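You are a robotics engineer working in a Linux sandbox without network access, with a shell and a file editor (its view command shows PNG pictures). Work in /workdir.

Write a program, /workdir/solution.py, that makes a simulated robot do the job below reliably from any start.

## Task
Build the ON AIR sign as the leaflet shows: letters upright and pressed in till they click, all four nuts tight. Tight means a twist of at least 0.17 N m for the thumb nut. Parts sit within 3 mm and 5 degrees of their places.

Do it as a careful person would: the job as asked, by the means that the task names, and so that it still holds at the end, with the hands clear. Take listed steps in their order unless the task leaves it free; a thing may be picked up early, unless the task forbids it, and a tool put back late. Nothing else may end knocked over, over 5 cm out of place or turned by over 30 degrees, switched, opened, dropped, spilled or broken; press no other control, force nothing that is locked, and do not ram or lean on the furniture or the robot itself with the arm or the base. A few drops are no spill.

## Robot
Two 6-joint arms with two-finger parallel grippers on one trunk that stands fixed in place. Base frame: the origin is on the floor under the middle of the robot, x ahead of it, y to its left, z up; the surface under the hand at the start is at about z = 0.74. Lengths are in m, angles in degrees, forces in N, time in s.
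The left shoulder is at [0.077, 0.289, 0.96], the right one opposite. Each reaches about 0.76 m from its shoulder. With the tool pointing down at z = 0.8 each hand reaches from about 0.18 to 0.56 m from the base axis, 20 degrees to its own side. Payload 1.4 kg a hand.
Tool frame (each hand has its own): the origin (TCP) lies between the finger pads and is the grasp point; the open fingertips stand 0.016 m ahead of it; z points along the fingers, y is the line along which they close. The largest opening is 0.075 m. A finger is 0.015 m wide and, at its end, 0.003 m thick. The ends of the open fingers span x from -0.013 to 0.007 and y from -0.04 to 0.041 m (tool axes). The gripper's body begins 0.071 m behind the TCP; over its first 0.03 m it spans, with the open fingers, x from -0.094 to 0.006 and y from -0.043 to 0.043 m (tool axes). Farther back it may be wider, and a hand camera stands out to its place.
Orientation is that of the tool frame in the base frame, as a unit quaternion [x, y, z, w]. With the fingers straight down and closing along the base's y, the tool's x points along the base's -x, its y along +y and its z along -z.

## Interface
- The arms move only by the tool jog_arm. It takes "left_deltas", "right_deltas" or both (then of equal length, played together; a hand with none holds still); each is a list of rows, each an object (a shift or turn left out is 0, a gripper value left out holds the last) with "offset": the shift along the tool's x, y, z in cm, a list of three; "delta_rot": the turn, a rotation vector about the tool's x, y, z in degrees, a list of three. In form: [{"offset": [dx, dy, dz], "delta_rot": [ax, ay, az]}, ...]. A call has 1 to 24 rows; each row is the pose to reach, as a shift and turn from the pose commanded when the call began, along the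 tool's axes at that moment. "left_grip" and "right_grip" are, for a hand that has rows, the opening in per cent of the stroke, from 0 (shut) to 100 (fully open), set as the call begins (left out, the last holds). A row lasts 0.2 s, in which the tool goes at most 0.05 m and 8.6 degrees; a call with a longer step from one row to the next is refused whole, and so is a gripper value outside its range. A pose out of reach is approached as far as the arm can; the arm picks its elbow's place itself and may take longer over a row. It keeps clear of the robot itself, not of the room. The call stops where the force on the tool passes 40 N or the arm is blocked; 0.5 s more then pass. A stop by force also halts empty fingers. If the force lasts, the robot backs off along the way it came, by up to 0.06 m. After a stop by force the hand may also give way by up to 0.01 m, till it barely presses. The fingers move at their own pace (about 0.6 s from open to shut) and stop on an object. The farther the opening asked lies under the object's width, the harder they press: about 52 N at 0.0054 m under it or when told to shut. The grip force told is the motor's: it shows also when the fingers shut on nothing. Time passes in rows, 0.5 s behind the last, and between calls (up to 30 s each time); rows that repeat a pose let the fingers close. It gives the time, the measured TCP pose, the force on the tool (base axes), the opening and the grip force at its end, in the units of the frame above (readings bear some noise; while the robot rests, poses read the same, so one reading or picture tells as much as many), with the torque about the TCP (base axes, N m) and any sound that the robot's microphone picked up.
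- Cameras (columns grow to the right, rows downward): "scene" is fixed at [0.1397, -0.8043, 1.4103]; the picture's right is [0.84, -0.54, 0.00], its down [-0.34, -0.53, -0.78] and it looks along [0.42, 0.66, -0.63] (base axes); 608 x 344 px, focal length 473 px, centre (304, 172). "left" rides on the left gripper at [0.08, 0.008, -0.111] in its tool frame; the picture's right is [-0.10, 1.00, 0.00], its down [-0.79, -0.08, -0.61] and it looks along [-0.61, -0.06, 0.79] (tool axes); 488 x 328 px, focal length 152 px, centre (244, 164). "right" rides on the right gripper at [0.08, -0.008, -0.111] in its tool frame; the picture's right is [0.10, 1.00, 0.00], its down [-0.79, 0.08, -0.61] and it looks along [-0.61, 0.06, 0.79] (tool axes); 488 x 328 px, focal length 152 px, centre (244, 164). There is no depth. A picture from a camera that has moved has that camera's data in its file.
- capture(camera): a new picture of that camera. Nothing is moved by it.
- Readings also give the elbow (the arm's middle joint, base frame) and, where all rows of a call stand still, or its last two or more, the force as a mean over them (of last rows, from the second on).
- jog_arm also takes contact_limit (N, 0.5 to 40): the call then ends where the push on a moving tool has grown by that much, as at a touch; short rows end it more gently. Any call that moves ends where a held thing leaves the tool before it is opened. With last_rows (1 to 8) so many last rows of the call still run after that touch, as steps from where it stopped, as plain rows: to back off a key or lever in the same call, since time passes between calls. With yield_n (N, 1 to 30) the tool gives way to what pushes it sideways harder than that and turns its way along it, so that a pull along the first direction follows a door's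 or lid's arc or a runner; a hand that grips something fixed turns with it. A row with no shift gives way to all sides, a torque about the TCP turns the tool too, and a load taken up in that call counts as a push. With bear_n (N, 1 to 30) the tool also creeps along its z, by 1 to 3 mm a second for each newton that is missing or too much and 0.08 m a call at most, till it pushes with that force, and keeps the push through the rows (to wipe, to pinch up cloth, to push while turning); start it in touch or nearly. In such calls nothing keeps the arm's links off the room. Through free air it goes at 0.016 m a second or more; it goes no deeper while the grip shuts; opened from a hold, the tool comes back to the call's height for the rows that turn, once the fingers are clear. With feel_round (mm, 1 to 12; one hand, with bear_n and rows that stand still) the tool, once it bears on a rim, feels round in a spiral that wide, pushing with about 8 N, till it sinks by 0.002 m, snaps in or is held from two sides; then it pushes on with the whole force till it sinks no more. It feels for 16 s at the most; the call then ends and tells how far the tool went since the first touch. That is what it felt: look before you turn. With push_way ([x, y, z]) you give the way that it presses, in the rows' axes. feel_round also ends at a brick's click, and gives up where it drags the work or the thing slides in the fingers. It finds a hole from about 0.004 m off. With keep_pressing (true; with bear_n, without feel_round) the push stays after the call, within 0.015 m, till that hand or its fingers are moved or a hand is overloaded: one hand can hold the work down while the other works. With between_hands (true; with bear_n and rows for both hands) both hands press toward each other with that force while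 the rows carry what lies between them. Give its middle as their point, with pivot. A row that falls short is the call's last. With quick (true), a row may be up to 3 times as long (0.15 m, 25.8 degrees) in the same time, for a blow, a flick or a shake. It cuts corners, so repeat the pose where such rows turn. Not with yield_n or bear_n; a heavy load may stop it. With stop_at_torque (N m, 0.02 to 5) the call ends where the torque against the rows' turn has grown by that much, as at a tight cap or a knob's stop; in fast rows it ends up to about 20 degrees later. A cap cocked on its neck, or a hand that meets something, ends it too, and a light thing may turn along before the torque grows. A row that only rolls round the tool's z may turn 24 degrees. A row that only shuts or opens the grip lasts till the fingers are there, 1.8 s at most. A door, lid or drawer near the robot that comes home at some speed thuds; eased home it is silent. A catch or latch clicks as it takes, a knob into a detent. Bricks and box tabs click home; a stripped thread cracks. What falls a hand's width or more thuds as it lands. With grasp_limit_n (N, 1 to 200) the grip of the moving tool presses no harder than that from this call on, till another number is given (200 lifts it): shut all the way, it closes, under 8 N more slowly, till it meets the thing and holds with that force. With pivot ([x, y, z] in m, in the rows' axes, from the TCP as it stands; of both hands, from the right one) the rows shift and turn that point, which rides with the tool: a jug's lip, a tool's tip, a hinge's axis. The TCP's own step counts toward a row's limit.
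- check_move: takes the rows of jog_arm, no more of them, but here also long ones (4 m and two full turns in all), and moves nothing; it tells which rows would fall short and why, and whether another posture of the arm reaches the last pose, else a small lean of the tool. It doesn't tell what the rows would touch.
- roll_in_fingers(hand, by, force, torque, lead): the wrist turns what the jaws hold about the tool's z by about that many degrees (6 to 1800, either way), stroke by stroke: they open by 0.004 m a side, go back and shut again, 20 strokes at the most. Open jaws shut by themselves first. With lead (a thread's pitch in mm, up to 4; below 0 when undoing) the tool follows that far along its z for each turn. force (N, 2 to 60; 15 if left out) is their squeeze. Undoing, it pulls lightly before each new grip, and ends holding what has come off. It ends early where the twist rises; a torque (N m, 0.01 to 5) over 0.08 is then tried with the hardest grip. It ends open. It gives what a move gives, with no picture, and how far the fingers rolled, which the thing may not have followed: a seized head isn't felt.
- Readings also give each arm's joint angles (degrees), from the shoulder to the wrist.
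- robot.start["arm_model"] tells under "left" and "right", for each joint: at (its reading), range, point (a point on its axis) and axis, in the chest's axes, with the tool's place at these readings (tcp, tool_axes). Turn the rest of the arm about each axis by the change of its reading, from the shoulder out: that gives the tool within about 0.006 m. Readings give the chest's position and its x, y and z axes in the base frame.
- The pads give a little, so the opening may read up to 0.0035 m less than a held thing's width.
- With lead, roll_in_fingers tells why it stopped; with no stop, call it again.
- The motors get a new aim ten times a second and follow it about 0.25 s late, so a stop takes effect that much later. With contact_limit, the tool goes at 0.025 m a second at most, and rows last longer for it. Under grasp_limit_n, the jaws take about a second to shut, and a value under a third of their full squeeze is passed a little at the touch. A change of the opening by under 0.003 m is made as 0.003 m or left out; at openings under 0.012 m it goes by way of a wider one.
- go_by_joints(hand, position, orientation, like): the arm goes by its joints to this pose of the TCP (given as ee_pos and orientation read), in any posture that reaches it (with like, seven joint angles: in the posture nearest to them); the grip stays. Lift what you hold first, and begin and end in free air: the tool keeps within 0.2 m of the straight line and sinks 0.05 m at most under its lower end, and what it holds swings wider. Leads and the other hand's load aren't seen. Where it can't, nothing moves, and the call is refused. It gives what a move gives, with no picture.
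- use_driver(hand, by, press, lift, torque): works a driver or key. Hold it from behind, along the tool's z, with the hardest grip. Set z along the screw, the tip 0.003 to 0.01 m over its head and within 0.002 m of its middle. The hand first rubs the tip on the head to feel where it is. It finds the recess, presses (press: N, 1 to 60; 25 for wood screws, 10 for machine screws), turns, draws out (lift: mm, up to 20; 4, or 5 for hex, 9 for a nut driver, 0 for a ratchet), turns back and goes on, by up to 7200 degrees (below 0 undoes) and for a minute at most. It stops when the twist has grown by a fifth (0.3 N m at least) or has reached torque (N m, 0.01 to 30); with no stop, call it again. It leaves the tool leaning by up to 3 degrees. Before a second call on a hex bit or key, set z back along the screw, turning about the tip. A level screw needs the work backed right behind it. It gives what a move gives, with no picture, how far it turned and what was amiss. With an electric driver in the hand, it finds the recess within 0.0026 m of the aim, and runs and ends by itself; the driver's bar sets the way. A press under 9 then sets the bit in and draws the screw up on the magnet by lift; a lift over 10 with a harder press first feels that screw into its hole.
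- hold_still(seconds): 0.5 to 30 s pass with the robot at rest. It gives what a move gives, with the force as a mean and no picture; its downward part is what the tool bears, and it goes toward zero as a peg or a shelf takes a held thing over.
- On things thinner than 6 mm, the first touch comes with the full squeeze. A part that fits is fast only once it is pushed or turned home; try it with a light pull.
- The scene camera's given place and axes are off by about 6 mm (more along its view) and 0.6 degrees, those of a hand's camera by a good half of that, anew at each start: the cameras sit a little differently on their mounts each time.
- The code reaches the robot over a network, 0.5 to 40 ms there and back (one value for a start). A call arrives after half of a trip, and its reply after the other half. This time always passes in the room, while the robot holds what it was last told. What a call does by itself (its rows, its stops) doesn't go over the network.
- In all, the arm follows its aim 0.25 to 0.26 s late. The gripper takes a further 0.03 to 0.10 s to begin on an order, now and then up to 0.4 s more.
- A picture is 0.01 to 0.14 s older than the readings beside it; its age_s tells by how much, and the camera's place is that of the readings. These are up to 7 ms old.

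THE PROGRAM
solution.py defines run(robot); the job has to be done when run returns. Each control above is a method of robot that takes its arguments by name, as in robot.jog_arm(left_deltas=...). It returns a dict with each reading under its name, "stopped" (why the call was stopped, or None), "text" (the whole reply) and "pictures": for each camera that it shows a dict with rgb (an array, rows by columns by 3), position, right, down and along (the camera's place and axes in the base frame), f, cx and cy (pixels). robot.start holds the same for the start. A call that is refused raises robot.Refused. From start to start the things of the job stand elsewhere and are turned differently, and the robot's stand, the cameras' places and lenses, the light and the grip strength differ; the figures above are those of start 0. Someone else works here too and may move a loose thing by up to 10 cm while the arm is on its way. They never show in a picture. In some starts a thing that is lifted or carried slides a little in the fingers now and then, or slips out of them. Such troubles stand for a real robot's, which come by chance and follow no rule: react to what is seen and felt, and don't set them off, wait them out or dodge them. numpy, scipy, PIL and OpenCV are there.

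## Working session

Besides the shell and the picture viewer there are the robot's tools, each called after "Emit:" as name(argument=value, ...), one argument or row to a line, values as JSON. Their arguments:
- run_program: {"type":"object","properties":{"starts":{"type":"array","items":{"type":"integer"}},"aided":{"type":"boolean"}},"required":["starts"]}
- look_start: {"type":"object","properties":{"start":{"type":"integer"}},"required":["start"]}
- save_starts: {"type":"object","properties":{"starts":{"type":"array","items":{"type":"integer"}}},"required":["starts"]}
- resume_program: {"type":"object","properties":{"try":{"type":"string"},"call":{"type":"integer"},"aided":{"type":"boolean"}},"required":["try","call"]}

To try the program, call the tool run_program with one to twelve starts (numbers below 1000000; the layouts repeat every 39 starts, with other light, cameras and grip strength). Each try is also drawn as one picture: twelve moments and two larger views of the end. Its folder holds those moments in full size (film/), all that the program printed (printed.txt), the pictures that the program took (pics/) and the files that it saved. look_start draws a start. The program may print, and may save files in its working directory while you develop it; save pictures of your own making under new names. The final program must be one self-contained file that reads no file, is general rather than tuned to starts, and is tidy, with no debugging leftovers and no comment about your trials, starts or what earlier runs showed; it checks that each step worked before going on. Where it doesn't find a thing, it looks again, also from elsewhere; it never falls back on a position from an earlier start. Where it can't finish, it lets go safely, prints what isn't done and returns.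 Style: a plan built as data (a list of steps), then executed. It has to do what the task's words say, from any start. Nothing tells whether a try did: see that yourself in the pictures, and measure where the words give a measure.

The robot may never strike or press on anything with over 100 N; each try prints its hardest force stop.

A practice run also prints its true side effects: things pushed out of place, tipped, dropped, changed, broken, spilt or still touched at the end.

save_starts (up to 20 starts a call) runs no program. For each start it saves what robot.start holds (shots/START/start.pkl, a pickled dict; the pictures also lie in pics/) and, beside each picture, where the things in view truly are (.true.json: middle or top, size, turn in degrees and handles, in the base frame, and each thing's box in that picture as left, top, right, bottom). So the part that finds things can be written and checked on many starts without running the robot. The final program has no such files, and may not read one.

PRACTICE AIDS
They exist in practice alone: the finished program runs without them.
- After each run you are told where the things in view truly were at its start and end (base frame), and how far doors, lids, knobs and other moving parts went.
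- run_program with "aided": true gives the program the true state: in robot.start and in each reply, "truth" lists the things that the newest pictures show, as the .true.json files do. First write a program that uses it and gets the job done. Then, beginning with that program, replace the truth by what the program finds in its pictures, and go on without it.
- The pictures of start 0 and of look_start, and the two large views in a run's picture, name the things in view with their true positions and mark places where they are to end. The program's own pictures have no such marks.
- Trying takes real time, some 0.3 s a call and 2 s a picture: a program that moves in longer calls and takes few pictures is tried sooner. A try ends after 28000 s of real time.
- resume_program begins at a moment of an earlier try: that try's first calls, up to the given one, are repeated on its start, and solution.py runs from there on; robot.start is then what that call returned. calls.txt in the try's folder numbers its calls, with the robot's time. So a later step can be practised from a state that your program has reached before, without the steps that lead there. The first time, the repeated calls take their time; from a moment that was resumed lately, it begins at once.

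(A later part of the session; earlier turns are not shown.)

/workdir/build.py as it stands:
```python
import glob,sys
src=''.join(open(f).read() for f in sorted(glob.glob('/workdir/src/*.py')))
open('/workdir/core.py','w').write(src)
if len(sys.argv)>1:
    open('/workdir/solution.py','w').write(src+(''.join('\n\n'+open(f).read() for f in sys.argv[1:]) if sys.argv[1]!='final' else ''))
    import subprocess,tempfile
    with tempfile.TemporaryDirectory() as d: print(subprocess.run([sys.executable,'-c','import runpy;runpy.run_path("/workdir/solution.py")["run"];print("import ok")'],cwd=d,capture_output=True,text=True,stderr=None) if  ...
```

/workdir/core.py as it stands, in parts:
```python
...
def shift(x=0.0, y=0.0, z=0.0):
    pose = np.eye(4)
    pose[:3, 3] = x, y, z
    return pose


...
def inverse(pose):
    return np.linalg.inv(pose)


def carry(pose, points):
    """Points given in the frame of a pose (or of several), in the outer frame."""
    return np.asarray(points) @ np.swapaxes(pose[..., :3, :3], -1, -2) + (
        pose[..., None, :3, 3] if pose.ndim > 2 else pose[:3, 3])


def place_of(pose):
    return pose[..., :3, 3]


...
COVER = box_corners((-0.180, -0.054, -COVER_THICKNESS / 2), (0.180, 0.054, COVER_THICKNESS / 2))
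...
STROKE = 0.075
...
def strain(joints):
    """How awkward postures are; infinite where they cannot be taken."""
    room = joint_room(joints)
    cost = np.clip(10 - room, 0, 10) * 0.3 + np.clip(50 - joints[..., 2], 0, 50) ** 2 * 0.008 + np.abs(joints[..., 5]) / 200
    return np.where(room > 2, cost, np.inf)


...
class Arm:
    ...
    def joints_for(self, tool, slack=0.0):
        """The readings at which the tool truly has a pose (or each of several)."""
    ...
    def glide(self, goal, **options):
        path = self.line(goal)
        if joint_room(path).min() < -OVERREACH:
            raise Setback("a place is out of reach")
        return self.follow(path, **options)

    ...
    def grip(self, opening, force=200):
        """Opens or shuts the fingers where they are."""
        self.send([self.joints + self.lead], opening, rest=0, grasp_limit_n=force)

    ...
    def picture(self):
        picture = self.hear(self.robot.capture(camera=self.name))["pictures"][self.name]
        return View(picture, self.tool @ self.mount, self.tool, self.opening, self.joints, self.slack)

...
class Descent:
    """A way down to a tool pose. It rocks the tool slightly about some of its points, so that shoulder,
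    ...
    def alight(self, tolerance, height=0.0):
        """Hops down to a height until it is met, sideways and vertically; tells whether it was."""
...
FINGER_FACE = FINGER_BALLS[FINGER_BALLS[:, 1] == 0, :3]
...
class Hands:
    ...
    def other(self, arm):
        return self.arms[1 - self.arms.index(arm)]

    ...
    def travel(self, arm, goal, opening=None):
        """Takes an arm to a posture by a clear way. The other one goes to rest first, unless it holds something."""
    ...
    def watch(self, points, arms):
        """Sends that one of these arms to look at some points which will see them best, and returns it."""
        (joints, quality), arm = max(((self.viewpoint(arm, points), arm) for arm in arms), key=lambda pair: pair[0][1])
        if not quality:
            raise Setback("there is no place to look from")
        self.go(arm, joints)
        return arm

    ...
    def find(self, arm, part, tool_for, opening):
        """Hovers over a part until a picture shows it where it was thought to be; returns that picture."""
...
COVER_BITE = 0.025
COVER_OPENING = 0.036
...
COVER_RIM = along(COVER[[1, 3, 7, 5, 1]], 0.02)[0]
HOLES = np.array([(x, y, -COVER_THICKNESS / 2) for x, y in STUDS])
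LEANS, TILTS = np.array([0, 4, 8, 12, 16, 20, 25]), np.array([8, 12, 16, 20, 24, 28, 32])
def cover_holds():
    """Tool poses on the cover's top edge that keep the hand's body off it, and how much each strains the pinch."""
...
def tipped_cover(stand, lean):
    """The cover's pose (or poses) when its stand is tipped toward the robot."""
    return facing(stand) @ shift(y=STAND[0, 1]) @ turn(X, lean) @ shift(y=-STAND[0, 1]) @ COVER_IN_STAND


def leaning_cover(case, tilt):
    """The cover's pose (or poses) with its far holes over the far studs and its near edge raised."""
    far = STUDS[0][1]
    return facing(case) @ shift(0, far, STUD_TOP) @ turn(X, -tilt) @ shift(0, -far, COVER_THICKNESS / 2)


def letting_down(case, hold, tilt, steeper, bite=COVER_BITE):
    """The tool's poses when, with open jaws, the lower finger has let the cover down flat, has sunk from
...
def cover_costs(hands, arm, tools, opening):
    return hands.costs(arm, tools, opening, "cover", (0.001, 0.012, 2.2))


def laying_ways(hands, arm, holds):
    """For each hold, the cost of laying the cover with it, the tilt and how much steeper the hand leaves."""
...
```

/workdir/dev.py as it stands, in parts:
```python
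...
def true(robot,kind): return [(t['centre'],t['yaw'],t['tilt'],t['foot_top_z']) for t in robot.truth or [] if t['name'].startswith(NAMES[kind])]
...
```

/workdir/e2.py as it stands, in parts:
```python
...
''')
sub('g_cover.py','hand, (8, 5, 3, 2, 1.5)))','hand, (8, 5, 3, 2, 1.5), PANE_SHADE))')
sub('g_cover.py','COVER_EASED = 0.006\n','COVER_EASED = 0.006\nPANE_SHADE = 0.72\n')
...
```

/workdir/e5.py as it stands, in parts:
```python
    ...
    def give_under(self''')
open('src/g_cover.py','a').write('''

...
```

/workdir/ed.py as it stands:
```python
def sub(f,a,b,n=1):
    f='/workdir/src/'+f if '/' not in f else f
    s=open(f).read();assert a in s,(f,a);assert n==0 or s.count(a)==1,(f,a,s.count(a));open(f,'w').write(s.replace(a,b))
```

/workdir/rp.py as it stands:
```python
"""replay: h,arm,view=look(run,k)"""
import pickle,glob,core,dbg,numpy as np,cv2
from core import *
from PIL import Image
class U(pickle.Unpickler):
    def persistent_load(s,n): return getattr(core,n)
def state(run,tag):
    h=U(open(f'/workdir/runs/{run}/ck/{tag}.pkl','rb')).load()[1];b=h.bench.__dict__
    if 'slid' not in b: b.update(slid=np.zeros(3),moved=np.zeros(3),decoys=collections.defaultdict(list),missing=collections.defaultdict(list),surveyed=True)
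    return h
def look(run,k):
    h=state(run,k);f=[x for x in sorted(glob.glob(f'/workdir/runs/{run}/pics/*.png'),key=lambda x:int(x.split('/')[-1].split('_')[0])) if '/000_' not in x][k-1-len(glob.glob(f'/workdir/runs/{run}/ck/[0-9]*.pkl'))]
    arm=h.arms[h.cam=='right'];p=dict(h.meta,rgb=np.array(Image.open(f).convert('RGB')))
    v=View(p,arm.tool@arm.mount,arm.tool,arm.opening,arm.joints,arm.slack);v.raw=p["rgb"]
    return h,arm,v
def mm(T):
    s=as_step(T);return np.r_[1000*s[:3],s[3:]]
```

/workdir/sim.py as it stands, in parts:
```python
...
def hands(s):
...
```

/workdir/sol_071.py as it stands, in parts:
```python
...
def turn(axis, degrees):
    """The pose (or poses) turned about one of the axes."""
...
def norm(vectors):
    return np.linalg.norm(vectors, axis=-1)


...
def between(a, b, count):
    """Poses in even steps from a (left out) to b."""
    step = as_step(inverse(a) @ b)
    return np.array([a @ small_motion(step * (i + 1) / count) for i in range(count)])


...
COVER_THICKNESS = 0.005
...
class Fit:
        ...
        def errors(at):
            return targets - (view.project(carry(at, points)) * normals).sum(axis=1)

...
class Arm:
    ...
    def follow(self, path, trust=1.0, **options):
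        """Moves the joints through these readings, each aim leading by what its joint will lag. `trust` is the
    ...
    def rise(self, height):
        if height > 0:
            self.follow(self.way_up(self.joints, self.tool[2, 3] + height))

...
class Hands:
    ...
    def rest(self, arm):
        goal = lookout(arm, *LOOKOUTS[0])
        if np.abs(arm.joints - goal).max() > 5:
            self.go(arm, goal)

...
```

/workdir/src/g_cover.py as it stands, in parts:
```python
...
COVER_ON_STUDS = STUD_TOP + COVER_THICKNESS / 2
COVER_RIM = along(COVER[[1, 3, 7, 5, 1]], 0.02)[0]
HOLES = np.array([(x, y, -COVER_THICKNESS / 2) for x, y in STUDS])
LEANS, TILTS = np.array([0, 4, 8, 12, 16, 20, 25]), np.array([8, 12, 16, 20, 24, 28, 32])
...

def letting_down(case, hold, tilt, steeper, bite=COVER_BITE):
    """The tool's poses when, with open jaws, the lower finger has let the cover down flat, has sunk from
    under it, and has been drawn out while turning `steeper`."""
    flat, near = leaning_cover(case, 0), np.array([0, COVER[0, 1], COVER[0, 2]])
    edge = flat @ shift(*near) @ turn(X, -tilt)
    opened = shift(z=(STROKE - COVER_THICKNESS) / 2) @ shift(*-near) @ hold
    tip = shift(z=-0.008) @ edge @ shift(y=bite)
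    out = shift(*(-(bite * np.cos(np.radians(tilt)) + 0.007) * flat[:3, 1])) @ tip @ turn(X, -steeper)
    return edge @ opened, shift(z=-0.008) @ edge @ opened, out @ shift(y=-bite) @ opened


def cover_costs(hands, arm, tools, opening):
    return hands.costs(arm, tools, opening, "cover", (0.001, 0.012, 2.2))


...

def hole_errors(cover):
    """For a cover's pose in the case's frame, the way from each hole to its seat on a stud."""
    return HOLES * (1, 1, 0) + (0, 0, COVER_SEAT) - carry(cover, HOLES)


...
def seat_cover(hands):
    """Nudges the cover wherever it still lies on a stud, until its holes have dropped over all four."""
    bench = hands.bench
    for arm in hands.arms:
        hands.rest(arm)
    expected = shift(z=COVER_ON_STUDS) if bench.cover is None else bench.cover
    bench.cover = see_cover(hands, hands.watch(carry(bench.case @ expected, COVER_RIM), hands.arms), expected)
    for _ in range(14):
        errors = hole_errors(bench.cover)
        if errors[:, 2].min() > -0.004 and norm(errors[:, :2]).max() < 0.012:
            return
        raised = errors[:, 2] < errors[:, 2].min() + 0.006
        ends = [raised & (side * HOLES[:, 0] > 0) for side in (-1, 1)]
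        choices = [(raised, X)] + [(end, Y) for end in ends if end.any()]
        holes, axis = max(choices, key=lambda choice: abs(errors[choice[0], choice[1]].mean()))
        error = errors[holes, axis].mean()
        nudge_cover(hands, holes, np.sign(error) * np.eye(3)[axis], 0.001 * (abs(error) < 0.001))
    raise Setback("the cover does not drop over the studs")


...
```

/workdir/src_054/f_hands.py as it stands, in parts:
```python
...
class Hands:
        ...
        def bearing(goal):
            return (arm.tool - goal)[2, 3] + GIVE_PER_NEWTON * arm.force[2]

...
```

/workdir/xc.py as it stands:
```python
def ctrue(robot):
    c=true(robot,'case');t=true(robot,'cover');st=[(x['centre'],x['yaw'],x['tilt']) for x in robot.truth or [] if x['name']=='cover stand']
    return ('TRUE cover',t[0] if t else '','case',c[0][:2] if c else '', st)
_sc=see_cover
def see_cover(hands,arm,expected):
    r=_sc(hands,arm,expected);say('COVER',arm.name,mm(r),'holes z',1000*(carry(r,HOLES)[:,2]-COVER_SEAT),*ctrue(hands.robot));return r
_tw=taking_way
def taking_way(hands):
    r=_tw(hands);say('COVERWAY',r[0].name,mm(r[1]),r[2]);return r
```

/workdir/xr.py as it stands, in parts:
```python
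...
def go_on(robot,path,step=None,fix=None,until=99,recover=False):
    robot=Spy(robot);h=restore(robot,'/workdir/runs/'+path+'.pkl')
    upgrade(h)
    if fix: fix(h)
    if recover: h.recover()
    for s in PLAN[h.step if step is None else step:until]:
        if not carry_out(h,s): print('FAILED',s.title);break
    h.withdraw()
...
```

View /workdir/v/a.png

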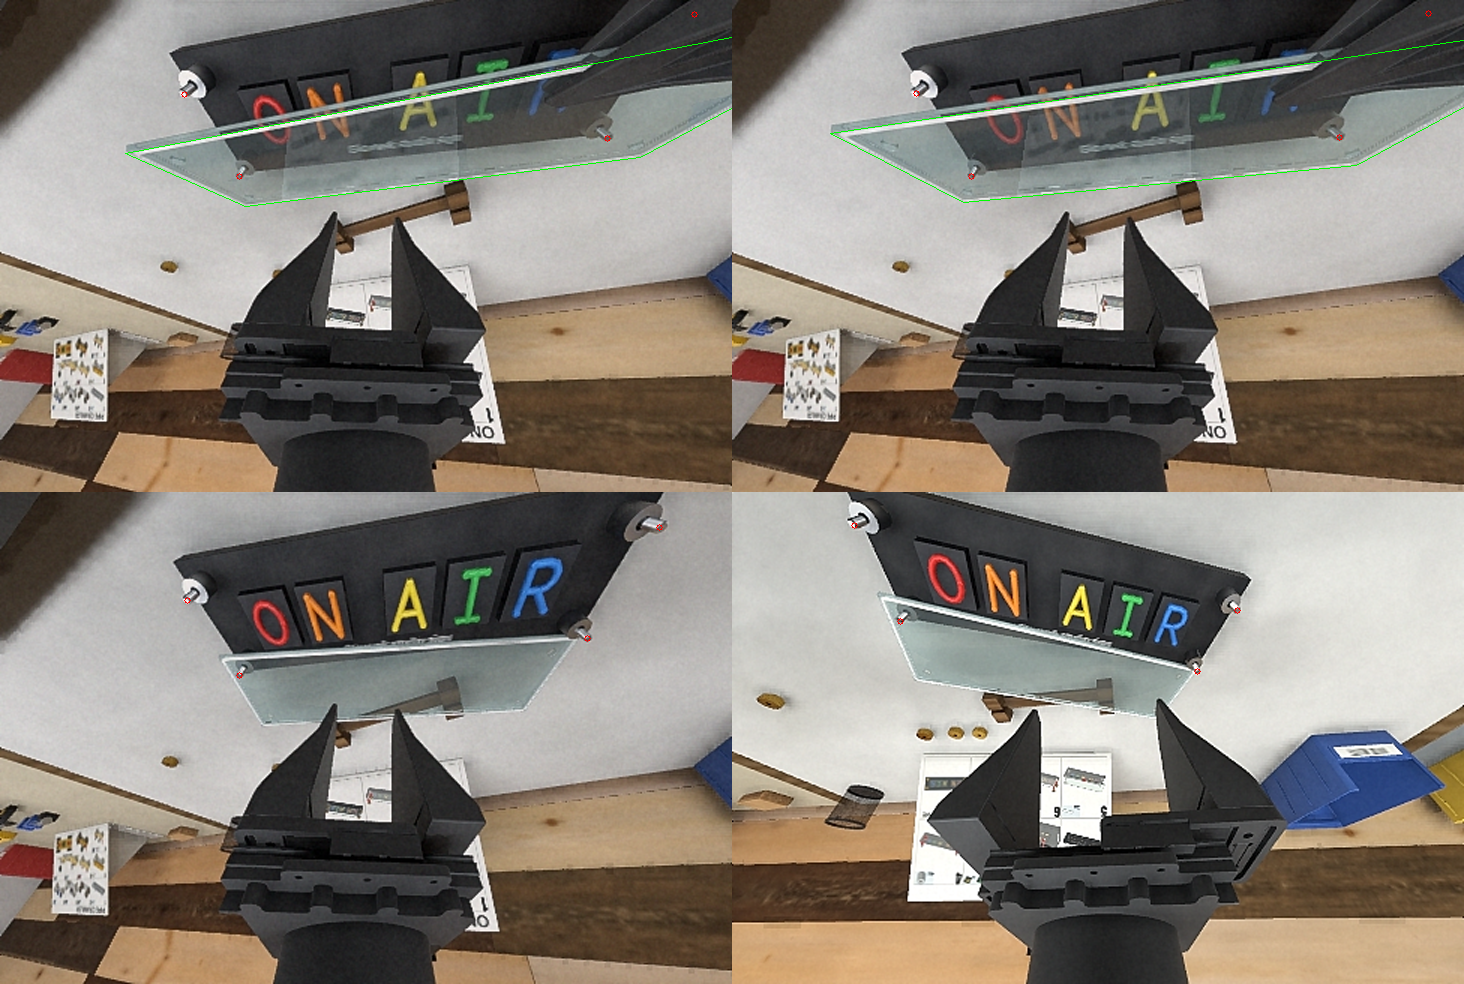

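```bash
cd /workdir; cat > u10.py <<'E'
import glob,re,numpy as np
rows=[]
for f in sorted(glob.glob('runs/0[67]*/log.txt')):
    L=open(f).read()
    m=re.search(r'COVERWAY (\w+) \[([^\]]*)\] (\d+)',L)
    if not m: continue
    L=L[m.end():];s=int(f.split('start')[1].split('/')[0])
    i=L.find("_grip': 100.0}")
    cs=lambda t:[(np.array(a.split(),float),np.array(b.split(),float)) for a,b in re.findall(r'COVER \w+ \[([^\]]*)\] holes z \[([^\]]*)\]',t)]
    a,b=cs(L[:i]),cs(L[i:])
    if not a: continue
    z=np.sort(a[-1][1]);tilt=np.degrees(np.arcsin((z[2:].mean()-z[:2].mean())/72))
    rows.append((round(tilt),s%39,f.split('/')[1],m.group(1),float(m.group(2).split()[0]),b[0][0][[0,1,5]].round(0).tolist() if b else None,b[0][1].round().tolist() if b else None,len(b)))
for r in sorted(rows,key=lambda r:r[:2])[::-1]:
    if r[0]>=18: print(*r)
print(len(rows))
E
python3 u10.py
```

```text
32 36 069_start75 right 0.0 [1.0, 0.0, 0.0] [-0.0, 1.0, -2.0, -1.0] 1
32 5 070_start83 right 0.0 [-1.0, -0.0, -0.0] [-1.0, -1.0, -0.0, 0.0] 1
32 5 060_start5 right 0.0 [-1.0, -1.0, 0.0] [-2.0, -1.0, -0.0, 1.0] 1
32 2 070_start80 right 20.0 [1.0, 12.0, 3.0] [2.0, 16.0, 12.0, 27.0] 9
28 32 068_start32 right 0.0 [0.0, -1.0, 0.0] [-0.0, 0.0, -1.0, -1.0] 1
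28 27 079_start105 left 0.0 [-1.0, -0.0, -0.0] [-1.0, -0.0, -0.0, 1.0] 1
28 27 060_start27 left 0.0 [2.0, 9.0, 2.0] [1.0, 16.0, 14.0, 29.0] 8
28 12 071_start90 right 20.0 [0.0, -10.0, -3.0] [17.0, 2.0, 27.0, 13.0] 8
28 12 063_start12 right 20.0 [2.0, -12.0, -3.0] [16.0, 16.0, 16.0, 16.0] 16
28 4 070_start82 left 0.0 [-0.0, 6.0, 2.0] [-0.0, 1.0, 15.0, 16.0] 7
28 4 060_start4 left -20.0 [-1.0, -0.0, -0.0] [-1.0, -0.0, -0.0, 1.0] 1
27 24 079_start102 left -80.0 [-19.0, 6.0, 1.0] [-57.0, -69.0, 12.0, 1.0] 7
25 16 071_start94 left -20.0 [-1.0, -1.0, -0.0] [-0.0, -0.0, 0.0, 0.0] 1
24 38 068_start38 right 20.0 [1.0, -1.0, -0.0] [-0.0, 0.0, -0.0, 0.0] 1
24 33 068_start33 left -20.0 [-2.0, -1.0, -0.0] [-0.0, -0.0, -0.0, 0.0] 1
24 29 063_start29 left -20.0 [-1.0, -1.0, 0.0] [0.0, 1.0, -0.0, -0.0] 1
24 28 079_start106 left -20.0 [-0.0, 1.0, -0.0] [-1.0, -0.0, 1.0, 1.0] 1
24 28 069_start67 left -20.0 [-1.0, 4.0, 1.0] [-2.0, -0.0, 17.0, 19.0] 6
24 28 060_start28 left -20.0 [2.0, 5.0, 1.0] [1.0, 16.0, 15.0, 30.0] 6
24 22 071_start100 right 0.0 [1.0, -1.0, 0.0] [-0.0, 0.0, -1.0, -1.0] 1
24 18 071_start96 right -20.0 [-3.0, 10.0, -3.0] [16.0, 16.0, 16.0, 16.0] 15
24 18 063_start18 right -20.0 [0.0, 1.0, -0.0] [-1.0, -1.0, -0.0, 0.0] 1
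24 17 079_start134 left 0.0 [2.0, 6.0, 1.0] [16.0, 16.0, 14.0, 14.0] 8
24 17 071_start95 left -20.0 [0.0, 8.0, -2.0] [14.0, 28.0, 2.0, 16.0] 8
24 16 063_start16 left -20.0 [-1.0, -1.0, -0.0] [0.0, 0.0, -0.0, -0.0] 1
24 15 071_start93 right 20.0 [-2.0, 9.0, -2.0] [16.0, 16.0, 17.0, 17.0] 15
24 15 060_start15 right 20.0 [1.0, -1.0, -0.0] [-1.0, -0.0, 0.0, 1.0] 1
24 11 070_start89 left -40.0 [-1.0, 1.0, -0.0] [-1.0, -0.0, -1.0, -0.0] 1
24 8 070_start86 left 0.0 [-0.0, 0.0, -0.0] [-1.0, -0.0, -0.0, 1.0] 1
24 8 060_start8 left -20.0 [0.0, -1.0, -0.0] [-0.0, 1.0, -1.0, 0.0] 1
24 0 079_start117 right 0.0 [-1.0, 6.0, -1.0] [16.0, 16.0, 16.0, 16.0] 13
24 0 070_start78 right 0.0 [1.0, 7.0, -1.0] [15.0, 16.0, 15.0, 17.0] 169
24 0 063_start0 right 0.0 [1.0, 1.0, -0.0] [-1.0, -0.0, -1.0, 1.0] 1
23 22 060_start22 right -20.0 [2.0, -1.0, -0.0] [-0.0, 1.0, -2.0, -1.0] 1
22 1 069_start40 left 0.0 [-2.0, 1.0, 1.0] [16.0, 2.0, 32.0, 18.0] 8
21 37 069_start76 right 0.0 [1.0, -1.0, -0.0] [0.0, 0.0, -0.0, 0.0] 1
21 26 079_start104 left -80.0 [-1.0, 1.0, -0.0] [-0.0, -0.0, 0.0, 0.0] 1
21 1 079_start118 left 20.0 [1.0, 1.0, -0.0] [0.0, 0.0, 1.0, 0.0] 1
20 29 079_start107 right -20.0 [1.0, -1.0, 0.0] [-0.0, 0.0, -1.0, -0.0] 1
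20 23 071_start101 left -40.0 [1.0, -1.0, 0.0] [1.0, 0.0, 1.0, 1.0] 1
20 21 071_start99 left -80.0 [1.0, 3.0, -1.0] [17.0, 17.0, 0.0, 0.0] 7
20 19 071_start97 right 60.0 [2.0, -0.0, 0.0] [0.0, 0.0, -0.0, -0.0] 1
20 19 063_start19 right 60.0 [1.0, 1.0, 0.0] [0.0, 1.0, -0.0, 0.0] 1
20 17 060_start17 left -20.0 [-1.0, -1.0, -0.0] [-1.0, -0.0, -1.0, 0.0] 1
20 13 079_start130 right 20.0 [1.0, 1.0, 0.0] [0.0, 0.0, 0.0, 0.0] 1
20 13 071_start91 right 20.0 [2.0, -1.0, -0.0] [0.0, 0.0, 0.0, 0.0] 1
20 10 079_start127 right -20.0 [1.0, -1.0, -0.0] [-1.0, -1.0, -0.0, 0.0] 1
20 10 070_start88 right -20.0 [1.0, -1.0, -0.0] [-0.0, 0.0, -0.0, 0.0] 1
20 10 063_start10 left -20.0 [-1.0, 1.0, -0.0] [-2.0, -0.0, -1.0, -0.0] 1
20 9 070_start87 right 0.0 [-0.0, 1.0, -0.0] [-1.0, -0.0, -0.0, 0.0] 1
20 7 070_start85 right 20.0 [1.0, 1.0, -0.0] [-2.0, -0.0, -1.0, 1.0] 1
20 6 070_start84 left -20.0 [1.0, 1.0, -0.0] [1.0, -1.0, -0.0, -2.0] 1
20 6 063_start6 left -20.0 [1.0, 1.0, -0.0] [1.0, -1.0, 0.0, -1.0] 1
20 3 070_start81 left -20.0 [-1.0, -1.0, -0.0] [-1.0, 0.0, 0.0, 1.0] 1
20 3 063_start3 left -20.0 [-1.0, 1.0, -0.0] [0.0, 1.0, -1.0, -0.0] 1
19 1 070_start79 left 20.0 None None 0
63
```

```bash
cd /workdir; python3 build.py; cat > u11.py <<'E'
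from rp import *
import sys
np.set_printoptions(precision=1,suppress=True,linewidth=200)
for run in sys.argv[1:]:
  h=state(run,'s10');h.mishaps=[]
  holds,hold_costs=cover_holds();print(run)
  for arm in h.arms:
    pinched = tipped_cover(h.bench.stand, LEANS)[:, None] @ holds
    met = pinched.copy();met[..., :3, 3] = place_of(pinched[0])
    take = cover_costs(h, arm, met, COVER_OPENING) + (LEANS[:, None] / 6) ** 1.5
    take += 0.5 * strain(arm.joints_for(shift(-0.006, 0, 0.025) @ met))
    u = np.flatnonzero(np.isfinite(take.min(axis=0)))
    if not len(u): continue
    costs, tilts, steepers = laying_ways(h, arm, holds[u])
    for x in np.unique(holds[u,0,3].round(3)):
        m=np.flatnonzero(holds[u,0,3].round(3)==x);tot=(costs+take.min(axis=0)[u]+hold_costs[u])[m];i=m[tot.argmin()]
        if np.isfinite(tot.min()): print(' ',arm.name,x,'total %.1f lay %.1f take %.1f hold %.1f'%(tot.min(),costs[i],take.min(axis=0)[u][i],hold_costs[u][i]),'tilt',tilts[i],steepers[i])
E
python3 u11.py 079_start102 079_start104 071_start99 2>&1 | tail -60
```

```text
079_start102
  left -0.12 total 18.1 lay 7.6 take 0.8 hold 9.8 tilt 28 12
  left -0.1 total 15.8 lay 8.1 take 0.8 hold 7.0 tilt 28 12
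  left -0.08 total 15.1 lay 9.5 take 0.8 hold 4.7 tilt 28 12
  left -0.06 total 16.2 lay 11.9 take 1.3 hold 3.0 tilt 32 12
  left -0.04 total 16.9 lay 12.6 take 2.5 hold 1.7 tilt 32 12
  left -0.02 total 18.5 lay 13.7 take 3.8 hold 1.0 tilt 32 24
  right -0.12 total 22.7 lay 9.5 take 3.4 hold 9.8 tilt 32 12
  right -0.1 total 18.6 lay 9.6 take 2.1 hold 7.0 tilt 32 12
  right -0.08 total 15.8 lay 9.9 take 1.1 hold 4.7 tilt 32 12
  right -0.06 total 15.2 lay 10.0 take 2.5 hold 2.7 tilt 32 24
079_start104
  left -0.12 total 15.3 lay 4.4 take 0.9 hold 10.0 tilt 20 12
  left -0.1 total 12.8 lay 5.0 take 0.3 hold 7.5 tilt 24 0
  left -0.08 total 10.1 lay 4.4 take 0.4 hold 5.2 tilt 20 12
  left -0.06 total 11.0 lay 3.0 take 4.8 hold 3.2 tilt 16 12
071_start99
  left -0.12 total 14.9 lay 3.8 take 0.4 hold 10.8 tilt 20 0
  left -0.1 total 12.7 lay 4.5 take 0.4 hold 7.7 tilt 20 12
  left -0.08 total 11.1 lay 5.2 take 0.4 hold 5.5 tilt 20 12
  left -0.06 total 12.0 lay 5.2 take 3.6 hold 3.2 tilt 24 0
  left -0.04 total 12.5 lay 3.6 take 7.2 hold 1.7 tilt 20 12
  left -0.02 total 13.4 lay 3.4 take 9.0 hold 1.0 tilt 20 0
  left 0.0 total 15.2 lay 3.4 take 11.1 hold 0.8 tilt 20 0
```

```bash
cd /workdir; ls runs | grep "start24$\|start63$"; cat > x2.py <<'E'
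def lay_cover(hands, arm):
    bench, watcher = hands.bench, hands.other(arm)

    def way():
        hold, (tilt, steeper) = inverse(arm.load.pose), arm.load.laying
        bite = max(COVER_BITE, carry(hold, FINGER_FACE)[:, 1].max() - COVER[0, 1])
        return leaning_cover(bench.case, tilt) @ hold, letting_down(bench.case, hold, tilt, steeper, bite)

    hands.travel(arm, arm.joints_for(shift(z=0.022) @ way()[0]))
    hands.watch(carry(arm.tool @ arm.load.pose, COVER_RIM), [watcher])
    for height, tolerance in ((0.012, 0.004), (0.005, 0.0015)):
        cover = see_cover(hands, watcher, inverse(bench.case) @ arm.tool @ arm.load.pose)
        arm.load.pose = inverse(arm.tool) @ bench.case @ cover
        leaning, (flat, sunk, out) = way()
        Descent(arm, shift(z=height) @ leaning, carry(arm.load.pose, HOLES)).alight((tolerance, 0.003))
    def show(t):
        watcher.picture();print(t,arm.joints.round(),'w',arm.opening,arm.reply[arm.name+'_grip_force'],'F',arm.force,[(x[0],x[1],x[2]) for k in ('cover','case') for x in true(hands.robot,k)])
    arm.glide(shift(z=-0.002) @ leaning);show('lean')
    arm.grip(0,10);show('eased')
    tilt=arm.load.laying[0];edge=np.array([0,COVER[0,1],COVER[0,2]])
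    for t in (tilt-5,tilt-10,tilt-15,tilt-20):
        by=carry(leaning_cover(bench.case,t),edge)-carry(leaning_cover(bench.case,tilt),edge)
        arm.glide(shift(*by)@shift(z=-0.002)@leaning,trust=0.0);show(t)
    arm.grip(STROKE);show('open')
    raise KeyError
def run(robot):
    try: go_on(robot,'079_start102/ck/s10',until=11)
    except KeyError: pass
E
python3 build.py dev.py xc.py xr.py x2.py
```

```text
016_start24
064_start24
import ok
```

Emit:
resume_program(
  try="079_start102",
  call=513,
  aided=true,
)

```text
start 102: the program ran to its end; ended at 880 s after 34 calls; force stops 0; side effects: none; picture: runs/080_start102/film.png
truly, at the start (base frame, m): sign case middle [0.318, 0.069, 0.768], turned 73.0 degrees; spacer sleeve middle [0.441, -0.266, 0.75], turned -24.0 degrees; spacer sleeve middle [0.274, -0.433, 0.75], turned 8.0 degrees; spacer sleeve middle [0.367, -0.161, 0.75], turned 85.0 degrees; spacer sleeve middle [0.291, -0.254, 0.75], turned 25.0 degrees; clear cover middle [0.478, 0.006, 0.802], turned -90.0 degrees; red letter tile middle [0.317, 0.34, 0.749], turned 53.0 degrees; orange letter tile middle [0.562, 0.178, 0.749], turned 122.0 degrees; yellow letter tile middle [0.601, 0.279, 0.749], turned 160.0 degrees; green letter tile middle [0.396, 0.331, 0.749], turned 15.0 degrees; blue letter tile middle [0.204, 0.309, 0.749], turned -115.0 degrees; thumb nut middle [0.422, -0.445, 0.747], turned -17.0 degrees; thumb nut middle [0.538, -0.15, 0.747], turned 164.0 degrees; thumb nut middle [0.531, -0.259, 0.747], turned -69.0 degrees; thumb nut middle [0.533, -0.196, 0.747], turned 1.0 degrees; cover stand middle [0.478, 0.006, 0.752], turned -90.0 degrees
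truly, at the end (base frame, m): sign case middle [0.318, 0.069, 0.768], turned 73.0 degrees; spacer sleeve middle [0.236, -0.075, 0.771], turned 30.0 degrees; spacer sleeve middle [0.4, 0.214, 0.771], turned -73.0 degrees; spacer sleeve middle [0.332, 0.234, 0.771], turned 8.0 degrees; spacer sleeve middle [0.306, -0.095, 0.771], turned 69.0 degrees; clear cover middle [0.317, 0.07, 0.783], turned -107.0 degrees; red letter tile middle [0.284, -0.041, 0.766], turned 73.0 degrees; orange letter tile middle [0.3, 0.008, 0.766], turned 73.0 degrees; yellow letter tile middle [0.322, 0.081, 0.766], turned 73.0 degrees; green letter tile middle [0.337, 0.131, 0.766], turned -107.0 degrees; blue letter tile middle [0.352, 0.18, 0.766], turned 73.0 degrees; thumb nut middle [0.422, -0.445, 0.747], turned -17.0 degrees; thumb nut middle [0.538, -0.15, 0.747], turned 164.0 degrees; thumb nut middle [0.531, -0.259, 0.747], turned -69.0 degrees; thumb nut middle [0.533, -0.196, 0.747], turned 1.0 degrees; cover stand middle [0.47, 0.008, 0.752], turned -89.0 degrees
lean [ -3.  34. 165. -68.  36.  76.] w 0.0046 54.6 F [ 0.8  0.9 -1.8] [([0.323, 0.068, 0.813], -107.0, 152), ([0.318, 0.069, 0.768], 73.0, 0)]
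eased [ -3.  34. 165. -68.  36.  76.] w 0.005 11.9 F [-0.09  0.67 -1.43] [([0.323, 0.068, 0.813], -107.0, 152), ([0.318, 0.069, 0.768], 73.0, 0)]
23 [ -4.  36. 166. -72.  36.  76.] w 0.005 12.7 F [0.6 0.8 0.1] [([0.322, 0.068, 0.81], -107.0, 154), ([0.318, 0.069, 0.768], 73.0, 0)]
18 [ -4.  41. 166. -79.  36.  76.] w 0.005 11.8 F [-2.9 -2.5 -0.1] [([0.321, 0.069, 0.808], -107.0, 155), ([0.318, 0.069, 0.768], 73.0, 0)]
13 [ -4.  43. 166. -82.  35.  76.] w 0.005 12.4 F [-4.9  0.4  5.2] [([0.321, 0.069, 0.807], -107.0, 157), ([0.318, 0.069, 0.768], 73.0, 0)]
8 [ -4.  47. 165. -85.  35.  76.] w 0.0053 10.8 F [-2.   0.3  2.6] [([0.321, 0.069, 0.802], -107.0, 158), ([0.318, 0.069, 0.768], 73.0, 0)]
open [ -4.  47. 165. -82.  34.  76.] w 0.0746 0.1 F [-0.5   0.23  1.16] [([0.317, 0.07, 0.783], -107.0, 180), ([0.318, 0.069, 0.768], 73.0, 0)]
```

```bash
cd /workdir; python3 - <<'E'
from ed import sub
s=open('src/g_cover.py').read()
a=s.index('def letting_down(');b=s.index('def cover_costs(')
s=s[:a]+'''def bearing(case, hold, tilt, flatter, opening):
    """The tool's pose, still at its first tilt, when the leaning cover has come down to a flatter one and
    has its near edge on the lower finger of the opened jaws."""
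    edge = leaning_cover(case, flatter) @ NEAR_EDGE @ turn(X, flatter - tilt)
    return edge @ shift(z=(opening - COVER_THICKNESS) / 2) @ inverse(NEAR_EDGE) @ hold


def letting_down(case, hold, tilt, steeper, bite=COVER_BITE):
    """The tool's poses when, with open jaws, the lower finger has let the cover down flat, has sunk from
    under it, and has been drawn out while turning `steeper`."""
    flat, level = bearing(case, hold, tilt, 0, STROKE), leaning_cover(case, 0)
    tip = level @ NEAR_EDGE @ turn(X, -tilt) @ shift(y=bite)
    away = shift(*-(bite * np.cos(np.radians(tilt)) + 0.007) * level[:3, Y])
    return flat, shift(z=-0.008) @ flat, shift(z=-0.008) @ away @ tip @ turn(X, -steeper) @ inverse(tip) @ flat


'''+s[b:]
a=s.index('def lay_cover(');b=s.index('def hole_errors(')
s=s[:a]+'''def lay_cover(hands, arm):
    """Leans the held cover on the far studs, bears down and eases the jaws so that it flattens while still
    wedged in them, opens them to let it down, and draws the lower finger out."""
    bench, watcher, (tilt, steeper) = hands.bench, hands.other(arm), arm.load.laying
    hands.travel(arm, arm.joints_for(shift(z=0.022) @ leaning_cover(bench.case, tilt) @ inverse(arm.load.pose)))
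    hands.watch(carry(arm.tool @ arm.load.pose, COVER_RIM), [watcher])
    for height, tolerance in ((0.012, 0.004), (0.005, 0.0015)):
        cover = see_cover(hands, watcher, inverse(bench.case) @ arm.tool @ arm.load.pose)
        arm.load.pose = inverse(arm.tool) @ bench.case @ cover
        hold = inverse(arm.load.pose)
        Descent(arm, shift(z=height) @ leaning_cover(bench.case, tilt) @ hold, carry(arm.load.pose, HOLES)).alight((tolerance, 0.003))
    hands.rest(watcher)
    bite, flatter = max(COVER_BITE, carry(hold, FINGER_FACE)[:, Y].max() - COVER[0, Y]), min(tilt, SAFE_TILT)
    wedge = COVER_THICKNESS + bite * np.tan(np.radians(tilt - flatter))
    wedged, (flat, sunk, out) = bearing(bench.case, hold, tilt, flatter, wedge), letting_down(bench.case, hold, tilt, steeper, bite)
    arm.glide(shift(z=-0.002) @ leaning_cover(bench.case, tilt) @ hold)
    arm.glide(shift(z=-0.002) @ wedged, trust=0.0)
    for opening, pose in zip(np.linspace(max(wedge, 0.012), STROKE, 4), [wedged, *between(wedged, flat, 3)]):
        arm.follow([arm.joints_for(pose)], trust=0.0, opening=opening)
    arm.load, bench.cover = None, shift(z=COVER_ON_STUDS)
    arm.glide(sunk)
    arm.glide(out)
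    arm.rise(0.05)


'''+s[b:]
open('src/g_cover.py','w').write(s)
sub('g_cover.py','HOLES = np.array(','NEAR_EDGE = shift(0, COVER[0, Y], COVER[0, Z])\nSAFE_TILT = 12\nHOLES = np.array(')
sub('g_cover.py','if errors[:, 2].min() > -0.004 and norm(errors[:, :2]).max() < 0.012:','if np.abs(errors[:, Z]).max() < 0.005 and norm(errors[:, :2]).max() < 0.008:')
E
cat > u12.py <<'E'
import importlib.util,numpy as np,core
sp=importlib.util.spec_from_file_location('o','sol_071.py');src=open('sol_071.py').read()
i=src.index('def letting_down');j=src.index('def cover_costs');ns=dict(vars(core));exec(src[i:j],ns)
H=core.cover_holds()[0][:5];c=core.shift(.4,.1,.74)@core.turn(2,70)
print(np.abs(np.array(ns['letting_down'](c,H,24,12,.03))-np.array(core.letting_down(c,H,24,12,.03))).max())
E
python3 build.py; python3 u12.py; grep -n "holes z" runs/07[01]*/log.txt runs/079*/log.txt | python3 -c "
import sys,re,collections
last={}
for l in sys.stdin: last[l.split(':')[0]]=l
for k,l in last.items():
    m=re.search(r'COVER \w+ \[([^\]]*)\] holes z \[([^\]]*)\]',l);a=[float(x) for x in m.group(1).split()];z=[float(x) for x in m.group(2).split()]
    if max(map(abs,z))>2.2 or max(abs(a[0]),abs(a[1]))>2.2: print(k,a,z)
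"
```

```text
2.220446049250313e-16
runs/070_start79/log.txt [-4.91, -5.81, 94.77, 1.99, -30.07, 176.78] [34.65, 58.44, 42.38, 66.17]
runs/079_start102/log.txt [-1.02, 3.64, 9.92, 0.31, -9.97, 0.21] [-62.4, -62.76, -6.32, -6.68]
runs/079_start134/log.txt [4.09, 0.93, 37.91, 0.61, -0.63, -0.19] [-8.0, -8.77, -4.41, -5.18]
```

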